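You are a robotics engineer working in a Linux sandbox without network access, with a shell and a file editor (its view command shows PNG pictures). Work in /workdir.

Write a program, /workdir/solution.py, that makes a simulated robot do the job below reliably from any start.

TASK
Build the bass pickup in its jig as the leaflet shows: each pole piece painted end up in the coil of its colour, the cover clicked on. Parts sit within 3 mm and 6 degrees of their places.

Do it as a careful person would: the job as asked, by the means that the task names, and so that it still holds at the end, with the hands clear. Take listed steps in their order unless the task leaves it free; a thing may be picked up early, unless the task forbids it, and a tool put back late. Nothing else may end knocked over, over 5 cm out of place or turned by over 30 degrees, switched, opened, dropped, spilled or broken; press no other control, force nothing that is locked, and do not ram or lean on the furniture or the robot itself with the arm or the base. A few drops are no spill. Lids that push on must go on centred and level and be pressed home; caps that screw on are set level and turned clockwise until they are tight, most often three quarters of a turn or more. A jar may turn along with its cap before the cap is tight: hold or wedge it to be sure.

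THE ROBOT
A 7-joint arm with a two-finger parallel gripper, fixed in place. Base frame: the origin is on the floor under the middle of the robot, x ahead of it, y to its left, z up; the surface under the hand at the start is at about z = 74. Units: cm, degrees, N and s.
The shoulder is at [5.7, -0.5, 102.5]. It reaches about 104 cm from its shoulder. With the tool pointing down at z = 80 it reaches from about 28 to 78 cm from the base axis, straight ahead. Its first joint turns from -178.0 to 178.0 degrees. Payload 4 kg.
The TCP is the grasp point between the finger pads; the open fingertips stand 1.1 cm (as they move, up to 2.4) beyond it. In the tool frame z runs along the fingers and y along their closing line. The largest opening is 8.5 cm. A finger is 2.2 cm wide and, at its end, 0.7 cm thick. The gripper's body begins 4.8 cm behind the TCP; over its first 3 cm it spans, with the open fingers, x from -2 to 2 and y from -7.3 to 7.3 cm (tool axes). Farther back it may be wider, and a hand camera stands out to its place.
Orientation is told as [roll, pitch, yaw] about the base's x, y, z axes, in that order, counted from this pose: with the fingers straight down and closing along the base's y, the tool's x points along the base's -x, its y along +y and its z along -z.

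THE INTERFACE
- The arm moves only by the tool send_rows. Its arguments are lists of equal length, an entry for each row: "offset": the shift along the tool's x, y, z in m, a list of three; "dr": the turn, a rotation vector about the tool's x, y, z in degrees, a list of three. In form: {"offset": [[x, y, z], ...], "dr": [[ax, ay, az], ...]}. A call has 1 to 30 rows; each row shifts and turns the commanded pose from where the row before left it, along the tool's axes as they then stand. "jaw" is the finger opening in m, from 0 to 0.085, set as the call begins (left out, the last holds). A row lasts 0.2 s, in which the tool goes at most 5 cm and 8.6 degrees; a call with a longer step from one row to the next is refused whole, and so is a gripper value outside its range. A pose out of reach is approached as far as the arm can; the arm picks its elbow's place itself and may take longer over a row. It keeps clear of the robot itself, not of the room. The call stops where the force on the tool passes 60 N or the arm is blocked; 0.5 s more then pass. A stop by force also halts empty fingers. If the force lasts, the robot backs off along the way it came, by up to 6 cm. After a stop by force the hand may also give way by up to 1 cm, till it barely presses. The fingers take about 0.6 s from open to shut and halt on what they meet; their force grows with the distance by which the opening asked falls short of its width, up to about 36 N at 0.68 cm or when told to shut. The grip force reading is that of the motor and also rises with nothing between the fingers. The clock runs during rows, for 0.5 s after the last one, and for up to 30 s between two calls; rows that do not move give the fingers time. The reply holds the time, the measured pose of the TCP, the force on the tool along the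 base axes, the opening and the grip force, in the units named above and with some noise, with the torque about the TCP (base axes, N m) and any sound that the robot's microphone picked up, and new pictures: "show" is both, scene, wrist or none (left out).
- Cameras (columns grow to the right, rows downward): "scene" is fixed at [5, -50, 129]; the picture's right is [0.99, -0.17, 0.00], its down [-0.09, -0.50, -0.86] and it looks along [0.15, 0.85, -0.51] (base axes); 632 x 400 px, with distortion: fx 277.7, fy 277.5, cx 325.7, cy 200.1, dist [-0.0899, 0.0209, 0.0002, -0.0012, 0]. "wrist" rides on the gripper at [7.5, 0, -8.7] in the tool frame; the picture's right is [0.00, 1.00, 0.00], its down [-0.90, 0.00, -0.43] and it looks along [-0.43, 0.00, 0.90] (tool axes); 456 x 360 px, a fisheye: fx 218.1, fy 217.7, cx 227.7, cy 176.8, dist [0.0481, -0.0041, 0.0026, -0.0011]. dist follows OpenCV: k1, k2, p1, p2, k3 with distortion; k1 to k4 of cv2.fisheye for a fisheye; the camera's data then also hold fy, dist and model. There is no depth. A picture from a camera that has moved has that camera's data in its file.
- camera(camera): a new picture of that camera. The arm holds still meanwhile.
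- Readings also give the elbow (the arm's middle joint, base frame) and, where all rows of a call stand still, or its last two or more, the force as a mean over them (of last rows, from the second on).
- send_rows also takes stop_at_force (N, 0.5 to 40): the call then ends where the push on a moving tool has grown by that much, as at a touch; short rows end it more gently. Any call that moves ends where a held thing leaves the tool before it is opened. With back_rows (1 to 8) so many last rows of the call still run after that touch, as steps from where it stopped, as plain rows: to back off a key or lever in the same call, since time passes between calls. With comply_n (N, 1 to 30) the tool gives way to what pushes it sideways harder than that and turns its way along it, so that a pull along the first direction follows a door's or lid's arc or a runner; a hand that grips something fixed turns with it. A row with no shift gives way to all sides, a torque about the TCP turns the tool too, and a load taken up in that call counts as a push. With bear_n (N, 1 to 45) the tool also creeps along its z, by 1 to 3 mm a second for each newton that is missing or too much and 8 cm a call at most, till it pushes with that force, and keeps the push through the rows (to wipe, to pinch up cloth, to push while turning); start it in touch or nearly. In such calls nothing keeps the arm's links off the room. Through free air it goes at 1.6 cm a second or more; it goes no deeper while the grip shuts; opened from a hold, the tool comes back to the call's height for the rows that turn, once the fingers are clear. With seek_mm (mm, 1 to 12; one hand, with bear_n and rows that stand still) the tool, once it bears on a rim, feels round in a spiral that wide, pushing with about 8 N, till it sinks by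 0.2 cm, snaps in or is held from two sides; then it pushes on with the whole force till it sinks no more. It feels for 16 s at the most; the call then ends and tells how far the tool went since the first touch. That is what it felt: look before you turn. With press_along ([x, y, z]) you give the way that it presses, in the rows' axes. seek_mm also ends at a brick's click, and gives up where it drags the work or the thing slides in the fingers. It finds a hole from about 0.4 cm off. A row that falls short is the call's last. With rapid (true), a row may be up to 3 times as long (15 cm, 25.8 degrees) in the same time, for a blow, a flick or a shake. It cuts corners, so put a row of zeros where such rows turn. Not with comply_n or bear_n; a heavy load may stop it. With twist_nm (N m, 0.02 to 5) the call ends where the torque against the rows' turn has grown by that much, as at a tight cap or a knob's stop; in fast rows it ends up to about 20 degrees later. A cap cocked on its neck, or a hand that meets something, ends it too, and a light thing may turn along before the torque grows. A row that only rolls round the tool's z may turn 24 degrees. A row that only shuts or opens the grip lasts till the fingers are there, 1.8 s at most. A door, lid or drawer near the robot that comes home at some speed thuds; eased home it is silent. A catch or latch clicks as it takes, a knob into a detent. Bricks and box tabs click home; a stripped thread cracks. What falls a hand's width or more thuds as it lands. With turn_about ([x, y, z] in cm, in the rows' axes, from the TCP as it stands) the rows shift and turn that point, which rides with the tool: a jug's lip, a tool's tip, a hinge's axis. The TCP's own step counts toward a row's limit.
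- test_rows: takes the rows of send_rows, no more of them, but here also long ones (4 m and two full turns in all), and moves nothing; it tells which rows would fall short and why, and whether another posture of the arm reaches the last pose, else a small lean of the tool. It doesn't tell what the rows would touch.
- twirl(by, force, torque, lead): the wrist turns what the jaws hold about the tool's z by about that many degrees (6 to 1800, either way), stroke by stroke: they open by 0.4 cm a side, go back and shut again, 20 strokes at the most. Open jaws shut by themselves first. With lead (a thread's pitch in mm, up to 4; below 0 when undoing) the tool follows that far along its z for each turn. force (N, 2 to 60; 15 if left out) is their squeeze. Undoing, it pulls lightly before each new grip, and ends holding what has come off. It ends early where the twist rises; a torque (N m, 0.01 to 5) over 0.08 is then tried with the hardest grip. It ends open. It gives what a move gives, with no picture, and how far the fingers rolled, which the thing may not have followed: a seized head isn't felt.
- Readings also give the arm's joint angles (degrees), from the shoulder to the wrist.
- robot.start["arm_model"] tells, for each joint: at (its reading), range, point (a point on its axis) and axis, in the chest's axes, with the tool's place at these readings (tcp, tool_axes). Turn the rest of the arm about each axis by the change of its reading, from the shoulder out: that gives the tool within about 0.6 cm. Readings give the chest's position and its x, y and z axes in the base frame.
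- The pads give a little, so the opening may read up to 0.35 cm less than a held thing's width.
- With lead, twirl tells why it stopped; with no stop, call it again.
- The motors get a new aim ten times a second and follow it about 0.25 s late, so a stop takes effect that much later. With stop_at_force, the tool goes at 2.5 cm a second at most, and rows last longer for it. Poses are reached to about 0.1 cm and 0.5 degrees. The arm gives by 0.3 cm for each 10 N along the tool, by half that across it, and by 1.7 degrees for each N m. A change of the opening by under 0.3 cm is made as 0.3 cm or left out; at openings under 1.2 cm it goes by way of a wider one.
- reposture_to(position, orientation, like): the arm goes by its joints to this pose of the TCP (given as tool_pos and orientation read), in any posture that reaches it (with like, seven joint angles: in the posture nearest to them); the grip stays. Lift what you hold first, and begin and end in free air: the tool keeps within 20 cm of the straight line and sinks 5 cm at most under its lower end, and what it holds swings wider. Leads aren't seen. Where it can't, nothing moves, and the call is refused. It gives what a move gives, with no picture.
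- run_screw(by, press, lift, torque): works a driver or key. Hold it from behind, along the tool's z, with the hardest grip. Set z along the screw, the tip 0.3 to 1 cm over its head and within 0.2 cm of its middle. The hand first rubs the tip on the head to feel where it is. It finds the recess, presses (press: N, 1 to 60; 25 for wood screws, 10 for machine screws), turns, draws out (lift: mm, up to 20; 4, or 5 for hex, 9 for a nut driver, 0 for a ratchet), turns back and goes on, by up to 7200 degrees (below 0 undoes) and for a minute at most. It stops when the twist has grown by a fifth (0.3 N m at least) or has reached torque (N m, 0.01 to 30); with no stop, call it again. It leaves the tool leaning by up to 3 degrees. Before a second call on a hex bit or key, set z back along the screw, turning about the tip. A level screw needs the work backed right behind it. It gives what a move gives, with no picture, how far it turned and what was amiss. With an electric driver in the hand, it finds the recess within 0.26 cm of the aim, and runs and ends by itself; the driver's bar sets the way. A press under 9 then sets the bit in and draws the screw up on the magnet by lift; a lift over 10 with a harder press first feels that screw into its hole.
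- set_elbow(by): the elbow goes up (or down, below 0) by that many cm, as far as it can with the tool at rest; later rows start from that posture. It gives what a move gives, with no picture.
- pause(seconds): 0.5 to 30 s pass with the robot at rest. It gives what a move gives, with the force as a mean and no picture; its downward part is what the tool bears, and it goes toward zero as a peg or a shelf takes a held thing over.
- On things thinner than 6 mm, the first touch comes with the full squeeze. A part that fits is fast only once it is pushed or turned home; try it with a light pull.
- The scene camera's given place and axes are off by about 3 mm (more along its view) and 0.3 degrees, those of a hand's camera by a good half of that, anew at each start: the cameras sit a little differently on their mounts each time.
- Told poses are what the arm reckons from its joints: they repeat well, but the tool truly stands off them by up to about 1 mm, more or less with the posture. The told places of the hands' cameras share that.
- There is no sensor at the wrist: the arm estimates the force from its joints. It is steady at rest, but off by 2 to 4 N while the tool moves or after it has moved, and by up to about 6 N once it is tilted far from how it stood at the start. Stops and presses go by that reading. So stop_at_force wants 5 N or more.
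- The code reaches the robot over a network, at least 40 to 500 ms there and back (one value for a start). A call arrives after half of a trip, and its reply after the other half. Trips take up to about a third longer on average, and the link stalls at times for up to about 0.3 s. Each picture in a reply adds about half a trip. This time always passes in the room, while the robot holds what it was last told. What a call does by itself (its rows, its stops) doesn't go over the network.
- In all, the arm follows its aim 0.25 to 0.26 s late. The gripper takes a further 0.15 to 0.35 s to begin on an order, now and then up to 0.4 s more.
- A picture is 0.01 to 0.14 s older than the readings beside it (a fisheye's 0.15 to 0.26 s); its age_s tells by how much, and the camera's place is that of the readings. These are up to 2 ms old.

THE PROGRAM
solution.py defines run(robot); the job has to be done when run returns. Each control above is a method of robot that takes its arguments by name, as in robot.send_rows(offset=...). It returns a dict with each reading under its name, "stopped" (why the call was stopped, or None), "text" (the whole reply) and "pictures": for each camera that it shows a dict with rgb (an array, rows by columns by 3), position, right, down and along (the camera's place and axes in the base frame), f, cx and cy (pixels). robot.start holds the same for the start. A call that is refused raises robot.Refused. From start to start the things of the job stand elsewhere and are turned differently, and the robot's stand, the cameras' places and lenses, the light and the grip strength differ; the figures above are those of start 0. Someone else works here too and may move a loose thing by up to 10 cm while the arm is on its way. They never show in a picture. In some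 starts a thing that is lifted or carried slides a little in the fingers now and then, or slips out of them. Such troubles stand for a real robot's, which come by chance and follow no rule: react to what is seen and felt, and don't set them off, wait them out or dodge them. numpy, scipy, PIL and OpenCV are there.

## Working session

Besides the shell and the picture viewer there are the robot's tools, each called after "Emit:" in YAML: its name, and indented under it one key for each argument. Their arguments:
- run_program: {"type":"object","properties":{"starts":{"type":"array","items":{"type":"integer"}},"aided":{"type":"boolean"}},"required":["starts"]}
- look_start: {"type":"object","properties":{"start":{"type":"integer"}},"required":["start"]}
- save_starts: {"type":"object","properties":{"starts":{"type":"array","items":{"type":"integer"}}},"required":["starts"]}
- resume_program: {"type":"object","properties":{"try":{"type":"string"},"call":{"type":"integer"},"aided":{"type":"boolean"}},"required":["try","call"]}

Start 0 reads:
time: 0.0
tool_pos: [54.36, 0.47, 99.93]
orientation: [0.0, 0.0, -0.1]
ft_force: [0.0, 0.0, 0.0]
moment: [0.0, 0.0, 0.0]
width: 8.52
finger_force: 0.0
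joint angles: [-29.3, 35.1, -52.1, 80.3, 27.6, 77.8, 156.5]
elbow: [26.32, -12.31, 137.2]
chest position: [-0.0, -0.01, 102.48]
chest axes: [[1.0, -0.0002, 0.0], [0.0002, 1.0, 0.0], [0.0, 0.0, 1.0]]
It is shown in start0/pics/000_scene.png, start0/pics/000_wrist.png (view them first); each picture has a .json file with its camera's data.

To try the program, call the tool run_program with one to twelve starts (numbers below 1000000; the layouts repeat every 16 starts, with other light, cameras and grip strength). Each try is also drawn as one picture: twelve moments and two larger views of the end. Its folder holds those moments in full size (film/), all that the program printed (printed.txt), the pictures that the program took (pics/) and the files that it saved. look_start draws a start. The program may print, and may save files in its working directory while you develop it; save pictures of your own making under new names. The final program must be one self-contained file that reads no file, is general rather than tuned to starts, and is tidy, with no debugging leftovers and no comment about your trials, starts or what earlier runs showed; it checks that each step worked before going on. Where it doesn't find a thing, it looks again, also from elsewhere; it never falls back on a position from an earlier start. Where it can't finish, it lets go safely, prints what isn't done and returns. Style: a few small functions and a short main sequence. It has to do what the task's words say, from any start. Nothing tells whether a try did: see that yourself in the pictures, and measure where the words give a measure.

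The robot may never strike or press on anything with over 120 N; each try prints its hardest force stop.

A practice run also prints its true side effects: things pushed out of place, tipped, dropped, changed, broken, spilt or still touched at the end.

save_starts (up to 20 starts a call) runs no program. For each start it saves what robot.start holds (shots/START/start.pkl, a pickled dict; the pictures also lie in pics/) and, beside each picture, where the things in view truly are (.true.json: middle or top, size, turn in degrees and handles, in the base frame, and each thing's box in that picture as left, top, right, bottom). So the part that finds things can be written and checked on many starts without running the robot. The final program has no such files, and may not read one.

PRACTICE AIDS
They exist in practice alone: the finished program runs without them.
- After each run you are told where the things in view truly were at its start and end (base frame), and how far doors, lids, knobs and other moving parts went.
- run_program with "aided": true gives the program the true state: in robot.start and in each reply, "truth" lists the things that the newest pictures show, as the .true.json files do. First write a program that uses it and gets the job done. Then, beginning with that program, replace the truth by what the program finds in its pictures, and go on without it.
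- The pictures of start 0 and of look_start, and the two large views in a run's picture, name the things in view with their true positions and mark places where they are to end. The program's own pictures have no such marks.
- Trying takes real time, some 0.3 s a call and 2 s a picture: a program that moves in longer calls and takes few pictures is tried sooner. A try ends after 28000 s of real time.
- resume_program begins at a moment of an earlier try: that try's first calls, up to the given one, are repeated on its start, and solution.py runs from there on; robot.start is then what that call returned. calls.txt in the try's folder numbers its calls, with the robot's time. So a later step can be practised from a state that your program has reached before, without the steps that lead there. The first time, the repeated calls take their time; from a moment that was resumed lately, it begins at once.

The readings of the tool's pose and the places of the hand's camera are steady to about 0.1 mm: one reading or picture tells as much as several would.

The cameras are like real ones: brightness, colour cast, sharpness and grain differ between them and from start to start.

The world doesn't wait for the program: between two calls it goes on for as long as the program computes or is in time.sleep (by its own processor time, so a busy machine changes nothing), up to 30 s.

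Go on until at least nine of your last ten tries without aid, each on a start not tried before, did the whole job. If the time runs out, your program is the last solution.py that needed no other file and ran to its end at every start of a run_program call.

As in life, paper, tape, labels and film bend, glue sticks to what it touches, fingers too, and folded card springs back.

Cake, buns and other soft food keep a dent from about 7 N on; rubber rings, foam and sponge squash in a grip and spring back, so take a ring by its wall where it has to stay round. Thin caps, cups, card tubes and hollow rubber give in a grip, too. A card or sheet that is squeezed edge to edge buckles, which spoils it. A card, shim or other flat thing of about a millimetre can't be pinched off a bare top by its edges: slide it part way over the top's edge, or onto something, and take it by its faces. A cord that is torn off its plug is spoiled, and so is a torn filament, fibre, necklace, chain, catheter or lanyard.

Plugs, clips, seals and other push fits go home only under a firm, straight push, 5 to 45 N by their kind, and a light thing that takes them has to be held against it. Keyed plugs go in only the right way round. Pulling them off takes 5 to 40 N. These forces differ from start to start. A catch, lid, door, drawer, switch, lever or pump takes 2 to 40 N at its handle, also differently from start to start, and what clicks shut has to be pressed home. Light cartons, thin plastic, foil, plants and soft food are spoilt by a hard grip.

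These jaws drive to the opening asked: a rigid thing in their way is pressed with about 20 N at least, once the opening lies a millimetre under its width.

```bash
cd /workdir; ls -laR . | head -50; cat start0/pics/*.json; nproc; free -g; python3 -c "import cv2, numpy, scipy; print(cv2.__version__, numpy.__version__, scipy.__version__)"
```

```text
.:
total 16
drwxr-xr-x  4 agent agent 4096 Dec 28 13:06 .
drwxr-xr-x 22 root  root  4096 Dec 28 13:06 ..
drwxr-xr-x  2 agent agent 4096 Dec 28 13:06 pics
drwxr-xr-x  3 agent agent 4096 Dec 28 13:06 start0

./pics:
total 8
drwxr-xr-x 2 agent agent 4096 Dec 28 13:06 .
drwxr-xr-x 4 agent agent 4096 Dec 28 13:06 ..

./start0:
total 12
drwxr-xr-x 3 agent agent 4096 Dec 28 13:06 .
drwxr-xr-x 4 agent agent 4096 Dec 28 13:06 ..
drwxr-xr-x 2 agent agent 4096 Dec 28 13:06 pics

./start0/pics:
total 636
drwxr-xr-x 2 agent agent   4096 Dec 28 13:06 .
drwxr-xr-x 3 agent agent   4096 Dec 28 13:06 ..
-rw-r--r-- 1 agent agent    271 Jan  1  1970 000_scene.json
-rw-r--r-- 1 agent agent 395512 Jan  1  1970 000_scene.png
-rw-r--r-- 1 agent agent    270 Jan  1  1970 000_wrist.json
-rw-r--r-- 1 agent agent 234807 Jan  1  1970 000_wrist.png
{"position": [5.0, -50.0, 129.0], "right": [0.9853, -0.1709, 0.0], "down": [-0.0863, -0.4976, -0.8631], "along": [0.1475, 0.8504, -0.505], "f": 277.7, "cx": 325.7, "cy": 200.1, "fy": 277.5, "dist": [-0.0899, 0.0209, 0.0002, -0.0012, 0], "model": "radial", "age_s": 0.108}{"position": [46.91, 0.51, 108.68], "right": [0.0021, 1.0, -0.0001], "down": [0.9028, -0.0018, 0.4302], "along": [0.4302, -0.001, -0.9028], "f": 218.1, "cx": 227.7, "cy": 176.8, "fy": 217.7, "dist": [0.0481, -0.0041, 0.0026, -0.0011], "model": "fisheye", "age_s": 0.231}2
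               total        used        free      shared  buff/cache   available
Mem:               3           0           3           0           0           3
Swap:              0           0           0
4.12.0 2.3.5 1.16.1
```

View /workdir/start0/pics/000_scene.png

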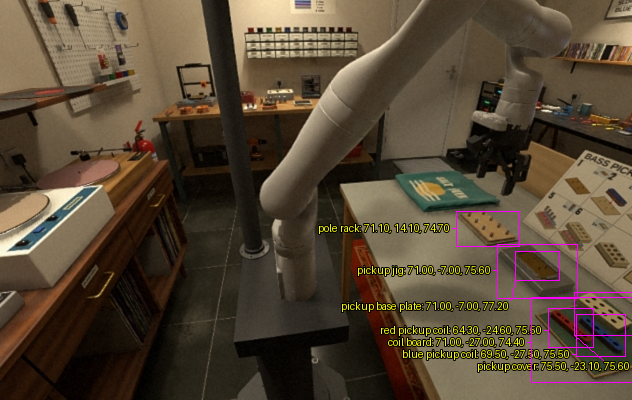

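View /workdir/start0/pics/000_wrist.png

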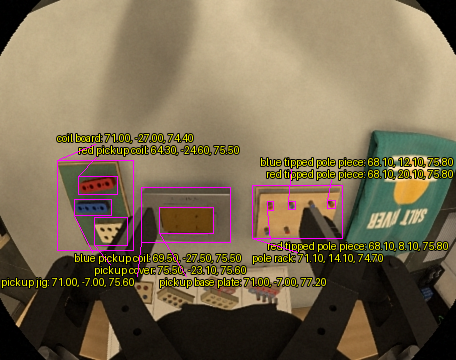

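Emit:
save_starts:
  starts: [0,1,2,3,4,5,6,7,8,9,10,11,12,13,14,15]

```text
shots/0: start.pkl, pics/000_scene.true.json, pics/000_wrist.true.json
shots/1: start.pkl, pics/000_scene.true.json, pics/000_wrist.true.json
shots/2: start.pkl, pics/000_scene.true.json, pics/000_wrist.true.json
shots/3: start.pkl, pics/000_scene.true.json, pics/000_wrist.true.json
shots/4: start.pkl, pics/000_scene.true.json, pics/000_wrist.true.json
shots/5: start.pkl, pics/000_scene.true.json, pics/000_wrist.true.json
shots/6: start.pkl, pics/000_scene.true.json, pics/000_wrist.true.json
shots/7: start.pkl, pics/000_scene.true.json, pics/000_wrist.true.json
shots/8: start.pkl, pics/000_scene.true.json, pics/000_wrist.true.json
shots/9: start.pkl, pics/000_scene.true.json, pics/000_wrist.true.json
shots/10: start.pkl, pics/000_scene.true.json, pics/000_wrist.true.json
shots/11: start.pkl, pics/000_scene.true.json, pics/000_wrist.true.json
shots/12: start.pkl, pics/000_scene.true.json, pics/000_wrist.true.json
shots/13: start.pkl, pics/000_scene.true.json, pics/000_wrist.true.json
shots/14: start.pkl, pics/000_scene.true.json, pics/000_wrist.true.json
shots/15: start.pkl, pics/000_scene.true.json, pics/000_wrist.true.json
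```

```bash
cd /workdir; ls shots/0 shots/0/pics; cat shots/0/pics/000_wrist.true.json; echo; cat shots/0/pics/000_scene.true.json; python3 -c "
import pickle
s=pickle.load(open('shots/0/start.pkl','rb'))
for k,v in s.items():
    if k=='pictures':
        for c,p in v.items():
            print(c,{a:(b if a!='rgb' else b.shape) for a,b in p.items()})
    else: print(k,repr(v))
"
```

```text
shots/0:
pics
start.pkl

shots/0/pics:
000_scene.json
000_scene.png
000_scene.true.json
000_wrist.json
000_wrist.png
000_wrist.true.json
{"time_s": 0.0, "things": [{"name": "red pickup coil", "centre": [64.3, -24.6, 75.5], "size": [8.2, 2.1, 1.4], "yaw": -80.0, "tilt": 0, "foot_top_z": [74.8, 76.2], "box": [78, 176, 117, 194]}, {"name": "red tipped pole piece", "centre": [68.1, 20.1, 75.8], "size": [1.0, 1.0, 2.1], "yaw": -90.0, "tilt": 0, "foot_top_z": [74.8, 76.9], "box": [327, 200, 335, 208]}, {"name": "red tipped pole piece", "centre": [68.1, 8.1, 75.8], "size": [1.0, 1.0, 2.1], "yaw": -90.0, "tilt": 0, "foot_top_z": [74.8, 76.9], "box": [267, 201, 273, 210]}, {"name": "blue pickup coil", "centre": [69.5, -27.5, 75.5], "size": [8.2, 2.1, 1.4], "yaw": -86.0, "tilt": 0, "foot_top_z": [74.8, 76.2], "box": [74, 199, 111, 215]}, {"name": "blue tipped pole piece", "centre": [68.1, 12.1, 75.8], "size": [1.0, 1.0, 2.1], "yaw": -90.0, "tilt": 0, "foot_top_z": [74.8, 76.9], "box": [288, 201, 295, 209]}, {"name": "pickup cover", "centre": [75.5, -23.1, 75.6], "size": [9.1, 5.1, 1.7], "yaw": -84.0, "tilt": 0, "foot_top_z": [74.8, 76.5], "box": [94, 217, 127, 245]}, {"name": "pickup base plate", "centre": [71.0, -7.0, 77.2], "size": [9.6, 5.6, 1.3], "yaw": -90.0, "tilt": 0, "foot_top_z": [76.6, 77.9], "box": [159, 207, 213, 233]}, {"name": "pickup jig", "centre": [71.0, -7.0, 75.6], "size":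 [16.0, 11.0, 3.3], "yaw": -90.0, "tilt": 0, "foot_top_z": [74.0, 77.3], "box": [141, 187, 230, 242]}, {"name": "pole rack", "centre": [71.1, 14.1, 74.7], "size": [17.0, 12.0, 1.5], "yaw": -90.0, "tilt": 0, "foot_top_z": [74.0, 75.5], "box": [252, 185, 342, 238]}, {"name": "coil board", "centre": [71.0, -27.0, 74.4], "size": [15.0, 22.0, 0.8], "yaw": -90.0, "tilt": 0, "foot_top_z": [74.0, 74.8], "box": [57, 160, 133, 250]}]}
{"time_s": 0.0, "things": [{"name": "red pickup coil", "centre": [64.3, -24.6, 75.5], "size": [8.2, 2.1, 1.4], "yaw": -80.0, "tilt": 0, "foot_top_z": [74.8, 76.2], "box": [548, 308, 593, 347]}, {"name": "red tipped pole piece", "centre": [68.1, 20.1, 75.8], "size": [1.0, 1.0, 2.1], "yaw": -90.0, "tilt": 0, "foot_top_z": [74.8, 76.9]}, {"name": "red tipped pole piece", "centre": [68.1, 8.1, 75.8], "size": [1.0, 1.0, 2.1], "yaw": -90.0, "tilt": 0, "foot_top_z": [74.8, 76.9]}, {"name": "blue pickup coil", "centre": [69.5, -27.5, 75.5], "size": [8.2, 2.1, 1.4], "yaw": -86.0, "tilt": 0, "foot_top_z": [74.8, 76.2], "box": [576, 314, 625, 356]}, {"name": "blue tipped pole piece", "centre": [68.1, 12.1, 75.8], "size": [1.0, 1.0, 2.1], "yaw": -90.0, "tilt": 0, "foot_top_z": [74.8, 76.9]}, {"name": "pickup cover", "centre": [75.5, -23.1, 75.6], "size": [9.1, 5.1, 1.7], "yaw": -84.0, "tilt": 0, "foot_top_z": [74.8, 76.5], "box": [574, 292, 633, 335]}, {"name": "pickup base plate", "centre": [71.0, -7.0, 77.2], "size": [9.6, 5.6, 1.3], "yaw": -90.0, "tilt": 0, "foot_top_z": [76.6, 77.9], "box": [515, 251, 559, 280]}, {"name": "pickup jig", "centre": [71.0, -7.0, 75.6], "size": [16.0, 11.0, 3.3], "yaw": -90.0, "tilt": 0, "foot_top_z": [74.0, 77.3], "box": [497, 244, 577, 298]}, {"name": "pole rack", "centre": [71.1, 14.1, 74.7], "size": [17.0, 12.0, 1.5], "yaw":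 -90.0, "tilt": 0, "foot_top_z": [74.0, 75.5], "box": [456, 211, 519, 246]}, {"name": "coil board", "centre": [71.0, -27.0, 74.4], "size": [15.0, 22.0, 0.8], "yaw": -90.0, "tilt": 0, "foot_top_z": [74.0, 74.8], "box": [531, 297, 650, 382]}]}stopped None
text 'time: 0.0\ntool_pos: [54.36, 0.47, 99.93]\norientation: [0.0, 0.0, -0.1]\nft_force: [0.0, 0.0, 0.0]\nmoment: [0.0, 0.0, 0.0]\nwidth: 8.52\nfinger_force: 0.0\njoint angles: [-29.3, 35.1, -52.1, 80.3, 27.6, 77.8, 156.5]\nelbow: [26.32, -12.31, 137.2]\nchest position: [-0.0, -0.01, 102.48]\nchest axes: [[1.0, -0.0002, 0.0], [0.0002, 1.0, 0.0], [0.0, 0.0, 1.0]]'
time 0.0
tool_pos [54.36, 0.47, 99.93]
orientation [0.0, 0.0, -0.1]
ft_force [0.0, 0.0, 0.0]
moment [0.0, 0.0, 0.0]
width 8.52
finger_force 0.0
joint angles [-29.3, 35.1, -52.1, 80.3, 27.6, 77.8, 156.5]
elbow [26.32, -12.31, 137.2]
chest position [-0.0, -0.01, 102.48]
chest axes [[1.0, -0.0002, 0.0], [0.0002, 1.0, 0.0], [0.0, 0.0, 1.0]]
scene {'position': array([  5., -50., 129.]), 'right': array([ 0.9853, -0.1709,  0.    ]), 'down': array([-0.0863, -0.4976, -0.8631]), 'along': array([ 0.1475,  0.8504, -0.505 ]), 'f': 277.7, 'cx': 325.7, 'cy': 200.1, 'fy': 277.5, 'dist': array([-0.0899,  0.0209,  0.0002, -0.0012,  0.    ]), 'model': 'radial', 'age_s': 0.108, 'rgb': (400, 632, 3)}
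wrist {'position': array([ 46.91,   0.51, 108.68]), 'right': array([ 2.1e-03,  1.0e+00, -1.0e-04]), 'down': array([ 0.9028, -0.0018,  0.4302]), 'along': array([ 0.4302, -0.001 , -0.9028]), 'f': 218.1, 'cx': 227.7, 'cy': 176.8, 'fy': 217.7, 'dist': array([ 0.0481, -0.0041,  0.0026, -0.0011]), 'model': 'fisheye', 'age_s': 0.231, 'rgb': (360, 456, 3)}
arm_model {'at': [-29.32, 35.07, -52.13, 80.32, 27.61, 77.82, 156.51], 'range': [[-175.0, 175.0], [-126.0, 126.0], [-175.0, 175.0], [2.0, 145.0], [-175.0, 175.0], [-117.0, 117.0], [-175.0, 175.0]], 'point': [[6.0, 0.0, -12.84], [5.74, -0.47, 0.0], [15.97, -6.94, 17.22], [26.34, -12.32, 34.73], [44.87, -3.68, 30.63], [54.36, 0.46, 28.41], [54.37, 0.49, 11.66]], 'axis': [[0.0, 0.0, 1.0], [0.4896, 0.8719, 0.0], [-0.501, 0.2813, -0.8184], [-0.2627, 0.8516, 0.4536], [-0.8971, -0.3887, 0.2102], [-0.3974, 0.9176, 0.0006], [-0.0005, -0.0009, 1.0]], 'slides': [False, False, False, False, False, False, False], 'tcp': [54.37, 0.5, -2.54], 'tool_axes': [[-1.0, 0.0013, -0.0005], [0.0013, 1.0, 0.0009], [0.0005, 0.0009, -1.0]]}
```

```bash
cd /workdir; python3 -c "
import json,pickle
for s in range(16):
    d={}
    st=pickle.load(open(f'shots/{s}/start.pkl','rb'))
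    print('---',s,st['tool_pos'],st['orientation'],st['joint angles'], st['chest position'], st['pictures']['scene']['position'], st['pictures']['wrist']['position'],st['pictures']['wrist']['f'])
    for c in ['wrist','scene']:
        for t in json.load(open(f'shots/{s}/pics/000_{c}.true.json'))['things']:
            d[(t['name'],tuple(t['centre']))]=t
    for k in sorted(d): t=d[k]; print('  ',t['name'],t['centre'],t['size'],t['yaw'],t['tilt'],t['foot_top_z'])
"
python3 -c "
from PIL import Image
for c in ['wrist','scene']:
    ims=[Image.open(f'/workdir/shots/{s}/pics/000_{c}.png') for s in range(16)]
    w,h=ims[0].size
    M=Image.new('RGB',(w*4,h*4))
    for i,im in enumerate(ims): M.paste(im,((i%4)*w,(i//4)*h))
    M.save(f'/tmp/m_{c}.png')
"
```

```text
--- 0 [54.36, 0.47, 99.93] [0.0, 0.0, -0.1] [-29.3, 35.1, -52.1, 80.3, 27.6, 77.8, 156.5] [-0.0, -0.01, 102.48] [  5. -50. 129.] [ 46.91   0.51 108.68] 218.1
   blue pickup coil [69.5, -27.5, 75.5] [8.2, 2.1, 1.4] -86.0 0 [74.8, 76.2]
   blue tipped pole piece [68.1, 12.1, 75.8] [1.0, 1.0, 2.1] -90.0 0 [74.8, 76.9]
   coil board [71.0, -27.0, 74.4] [15.0, 22.0, 0.8] -90.0 0 [74.0, 74.8]
   pickup base plate [71.0, -7.0, 77.2] [9.6, 5.6, 1.3] -90.0 0 [76.6, 77.9]
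   pickup cover [75.5, -23.1, 75.6] [9.1, 5.1, 1.7] -84.0 0 [74.8, 76.5]
   pickup jig [71.0, -7.0, 75.6] [16.0, 11.0, 3.3] -90.0 0 [74.0, 77.3]
   pole rack [71.1, 14.1, 74.7] [17.0, 12.0, 1.5] -90.0 0 [74.0, 75.5]
   red pickup coil [64.3, -24.6, 75.5] [8.2, 2.1, 1.4] -80.0 0 [74.8, 76.2]
   red tipped pole piece [68.1, 8.1, 75.8] [1.0, 1.0, 2.1] -90.0 0 [74.8, 76.9]
   red tipped pole piece [68.1, 20.1, 75.8] [1.0, 1.0, 2.1] -90.0 0 [74.8, 76.9]
--- 1 [42.97, 19.15, 107.01] [0.1, -0.1, 0.0] [3.2, 17.5, -33.2, 84.1, 9.6, 81.0, 143.4] [0.03, -0.01, 102.47] [ 40. -50. 129.] [ 35.39  19.19 115.77] 218.1
   blue pickup coil [58.5, -21.3, 75.5] [8.2, 2.1, 1.4] 35.0 0 [74.8, 76.2]
   pickup base plate [66.0, -2.0, 77.2] [9.6, 5.6, 1.3] -90.0 0 [76.6, 77.9]
   pickup cover [73.4, -17.7, 75.6] [9.1, 5.1, 1.7] -30.0 0 [74.8, 76.5]
   pickup jig [66.0, -2.0, 75.6] [16.0, 11.0, 3.3] -90.0 0 [74.0, 77.3]
   pole rack [66.3, 19.4, 74.7] [17.0, 12.0, 1.5] -95.0 0 [74.0, 75.5]
   red pickup coil [60.1, -13.3, 75.1] [8.2, 2.1, 1.4] 174.0 26 [74.0, 76.2]
--- 2 [31.24, 33.78, 108.2] [0.0, 0.0, 0.0] [50.7, 15.2, -3.3, 82.1, 0.9, 82.7, 126.0] [0.01, -0.01, 102.46] [ 40. -65. 129.] [ 23.75  33.78 116.91] 218.1
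   blue pickup coil [73.0, -16.9, 75.5] [8.2, 2.1, 1.4] 139.0 0 [74.8, 76.2]
   pickup cover [66.0, -9.3, 75.5] [9.1, 5.1, 1.7] 179.0 16 [74.0, 77.0]
   red pickup coil [54.9, -8.6, 75.1] [8.2, 2.1, 1.4] -140.0 27 [74.0, 76.2]
--- 3 [36.51, 27.89, 100.09] [0.0, 0.0, -0.1] [36.4, 17.2, -7.8, 94.9, 2.5, 68.1, 135.1] [-0.0, -0.01, 102.47] [ 22. -65. 129.] [ 28.97  27.87 108.83] 218.1
   blue pickup coil [66.5, -11.3, 75.5] [8.2, 2.1, 1.4] -63.0 0 [74.8, 76.2]
   pickup base plate [66.0, 8.0, 77.2] [9.6, 5.6, 1.3] -90.0 0 [76.6, 77.9]
   pickup cover [75.1, -7.4, 75.6] [9.1, 5.1, 1.7] 72.0 6 [74.3, 77.0]
   pickup jig [66.0, 8.0, 75.6] [16.0, 11.0, 3.3] -90.0 0 [74.0, 77.3]
   pole rack [66.3, 29.9, 74.7] [17.0, 12.0, 1.5] -94.0 0 [74.0, 75.5]
   red pickup coil [57.2, -8.8, 75.5] [8.2, 2.1, 1.4] 115.0 0 [74.8, 76.2]
--- 4 [41.86, -32.56, 100.74] [0.0, 0.0, 0.0] [-37.5, 25.6, 7.7, 80.7, -3.5, 74.0, -134.7] [0.01, 0.01, 102.47] [  5.  65. 129.] [ 34.4  -32.58 109.48] 218.1
   blue pickup coil [54.4, -19.8, 75.3] [8.2, 2.1, 1.4] -175.0 12 [74.0, 76.6]
   blue tipped pole piece [63.0, 12.0, 75.8] [1.0, 1.0, 2.1] -90.0 0 [74.8, 76.9]
   blue tipped pole piece [63.0, 16.0, 75.8] [1.0, 1.0, 2.1] -90.0 0 [74.8, 76.9]
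   blue tipped pole piece [69.0, 8.0, 75.8] [1.0, 1.0, 2.1] -90.0 0 [74.8, 76.9]
   blue tipped pole piece [69.0, 20.0, 75.8] [1.0, 1.0, 2.1] -90.0 0 [74.8, 76.9]
   coil board [66.0, -27.0, 74.4] [15.0, 22.0, 0.8] -90.0 0 [74.0, 74.8]
   pickup base plate [66.0, -7.0, 77.2] [9.6, 5.6, 1.3] -90.0 0 [76.6, 77.9]
   pickup cover [71.3, -24.2, 75.6] [9.1, 5.1, 1.7] 88.0 0 [74.8, 76.5]
   pickup jig [66.0, -7.0, 75.6] [16.0, 11.0, 3.3] -90.0 0 [74.0, 77.3]
   red pickup coil [58.7, -30.0, 75.5] [8.2, 2.1, 1.4] 125.0 0 [74.8, 76.2]
   red tipped pole piece [63.0, 8.0, 75.8] [1.0, 1.0, 2.1] -90.0 0 [74.8, 76.9]
   red tipped pole piece [63.0, 20.0, 75.8] [1.0, 1.0, 2.1] -90.0 0 [74.8, 76.9]
   red tipped pole piece [69.0, 12.0, 75.8] [1.0, 1.0, 2.1] -90.0 0 [74.8, 76.9]
   red tipped pole piece [69.0, 16.0, 75.8] [1.0, 1.0, 2.1] -90.0 0 [74.8, 76.9]
--- 5 [44.72, 24.51, 106.85] [0.0, 0.0, 0.0] [18.7, 21.9, -20.7, 76.6, 7.6, 82.9, 141.1] [-0.0, -0.01, 102.5] [ 22. -65. 145.] [ 37.23  24.5  115.56] 218.1
   blue pickup coil [69.5, -17.5, 75.5] [8.2, 2.1, 1.4] -86.0 0 [74.8, 76.2]
   pickup cover [77.0, -17.0, 75.6] [9.1, 5.1, 1.7] -95.0 0 [74.8, 76.5]
   pole rack [71.5, 24.8, 74.7] [17.0, 12.0, 1.5] -96.0 0 [74.0, 75.5]
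   red pickup coil [63.5, -16.5, 75.5] [8.2, 2.1, 1.4] -94.0 0 [74.8, 76.2]
--- 6 [47.82, -25.89, 102.68] [-0.1, -0.1, 0.0] [-11.9, 27.6, 32.9, 77.3, -14.9, 79.2, -135.6] [-0.01, -0.0, 102.48] [  5.  65. 145.] [ 40.35 -25.85 111.39] 218.1
   blue pickup coil [69.5, -32.5, 75.5] [8.2, 2.1, 1.4] -86.0 0 [74.8, 76.2]
   blue tipped pole piece [68.0, 11.0, 75.8] [1.0, 1.0, 2.1] -90.0 0 [74.8, 76.9]
   blue tipped pole piece [74.0, 15.0, 75.8] [1.0, 1.0, 2.1] -90.0 0 [74.8, 76.9]
   coil board [71.0, -32.0, 74.4] [15.0, 22.0, 0.8] -90.0 0 [74.0, 74.8]
   pickup base plate [71.0, -12.0, 77.2] [9.6, 5.6, 1.3] -90.0 0 [76.6, 77.9]
   pickup cover [77.4, -35.1, 75.6] [9.1, 5.1, 1.7] 60.0 0 [74.8, 76.5]
   pickup jig [71.0, -12.0, 75.6] [16.0, 11.0, 3.3] -90.0 0 [74.0, 77.3]
   red pickup coil [63.5, -31.5, 75.5] [8.2, 2.1, 1.4] -94.0 0 [74.8, 76.2]
   red tipped pole piece [68.0, 15.0, 75.8] [1.0, 1.0, 2.1] -90.0 0 [74.8, 76.9]
--- 7 [48.39, -8.99, 108.44] [0.0, 0.0, 0.0] [11.4, 17.8, 33.5, 80.4, -9.8, 84.7, -158.2] [-0.0, 0.02, 102.48] [  5. -50. 145.] [ 40.9   -8.96 117.2 ] 218.1
   blue pickup coil [59.5, -32.5, 75.5] [8.2, 2.1, 1.4] -86.0 0 [74.8, 76.2]
   coil board [61.0, -32.0, 74.4] [15.0, 22.0, 0.8] -90.0 0 [74.0, 74.8]
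   pickup base plate [61.0, -12.0, 77.2] [9.6, 5.6, 1.3] -90.0 0 [76.6, 77.9]
   pickup cover [67.0, -32.0, 75.6] [9.1, 5.1, 1.7] -95.0 0 [74.8, 76.5]
   pickup jig [61.0, -12.0, 75.6] [16.0, 11.0, 3.3] -90.0 0 [74.0, 77.3]
   pole rack [61.0, 9.0, 74.7] [17.0, 12.0, 1.5] -90.0 0 [74.0, 75.5]
   red pickup coil [53.5, -31.5, 75.5] [8.2, 2.1, 1.4] -94.0 0 [74.8, 76.2]
--- 8 [41.63, 19.52, 108.72] [0.0, 0.0, 0.0] [4.6, 15.6, -32.3, 83.2, 8.3, 83.6, 143.1] [0.0, 0.01, 102.49] [ 22.  65. 129.] [ 34.14  19.46 117.48] 218.1
   blue pickup coil [64.5, -17.5, 75.5] [8.2, 2.1, 1.4] -86.0 0 [74.8, 76.2]
   blue tipped pole piece [63.0, 22.0, 75.8] [1.0, 1.0, 2.1] -90.0 0 [74.8, 76.9]
   pickup base plate [66.0, 3.0, 77.2] [9.6, 5.6, 1.3] -90.0 0 [76.6, 77.9]
   pickup cover [73.8, -15.3, 75.6] [9.1, 5.1, 1.7] -83.0 0 [74.8, 76.5]
   pickup jig [66.0, 3.0, 75.6] [16.0, 11.0, 3.3] -90.0 0 [74.0, 77.3]
   pole rack [66.0, 24.0, 74.7] [17.0, 12.0, 1.5] -90.0 0 [74.0, 75.5]
   red pickup coil [58.5, -16.5, 75.5] [8.2, 2.1, 1.4] -94.0 0 [74.8, 76.2]
   red tipped pole piece [63.0, 30.0, 75.8] [1.0, 1.0, 2.1] -90.0 0 [74.8, 76.9]
--- 9 [45.26, 20.07, 104.72] [0.0, -0.1, 0.0] [1.8, 22.6, -37.5, 82.9, 13.9, 79.0, 140.3] [-0.0, -0.0, 102.5] [ 40. -65. 129.] [ 37.74  20.12 113.45] 218.1
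   blue pickup coil [60.9, -13.7, 75.2] [8.2, 2.1, 1.4] -10.0 17 [74.0, 76.4]
   blue tipped pole piece [64.0, 13.0, 75.8] [1.0, 1.0, 2.1] -90.0 0 [74.8, 76.9]
   pickup base plate [61.0, -2.0, 77.2] [9.6, 5.6, 1.3] -90.0 0 [76.6, 77.9]
   pickup cover [67.1, -24.9, 75.6] [9.1, 5.1, 1.7] -49.0 0 [74.8, 76.5]
   pickup jig [61.0, -2.0, 75.6] [16.0, 11.0, 3.3] -90.0 0 [74.0, 77.3]
   pole rack [61.0, 19.0, 74.7] [17.0, 12.0, 1.5] -90.0 0 [74.0, 75.5]
   red pickup coil [54.2, -22.8, 75.5] [8.2, 2.1, 1.4] 26.0 0 [74.8, 76.2]Traceback (most recent call last):
  File "<string>", line 10, in <module>
    for k in sorted(d): t=d[k]; print('  ',t['name'],t['centre'],t['size'],t['yaw'],t['tilt'],t['foot_top_z'])
                                                                 ~^^^^^^^^
KeyError: 'size'
```

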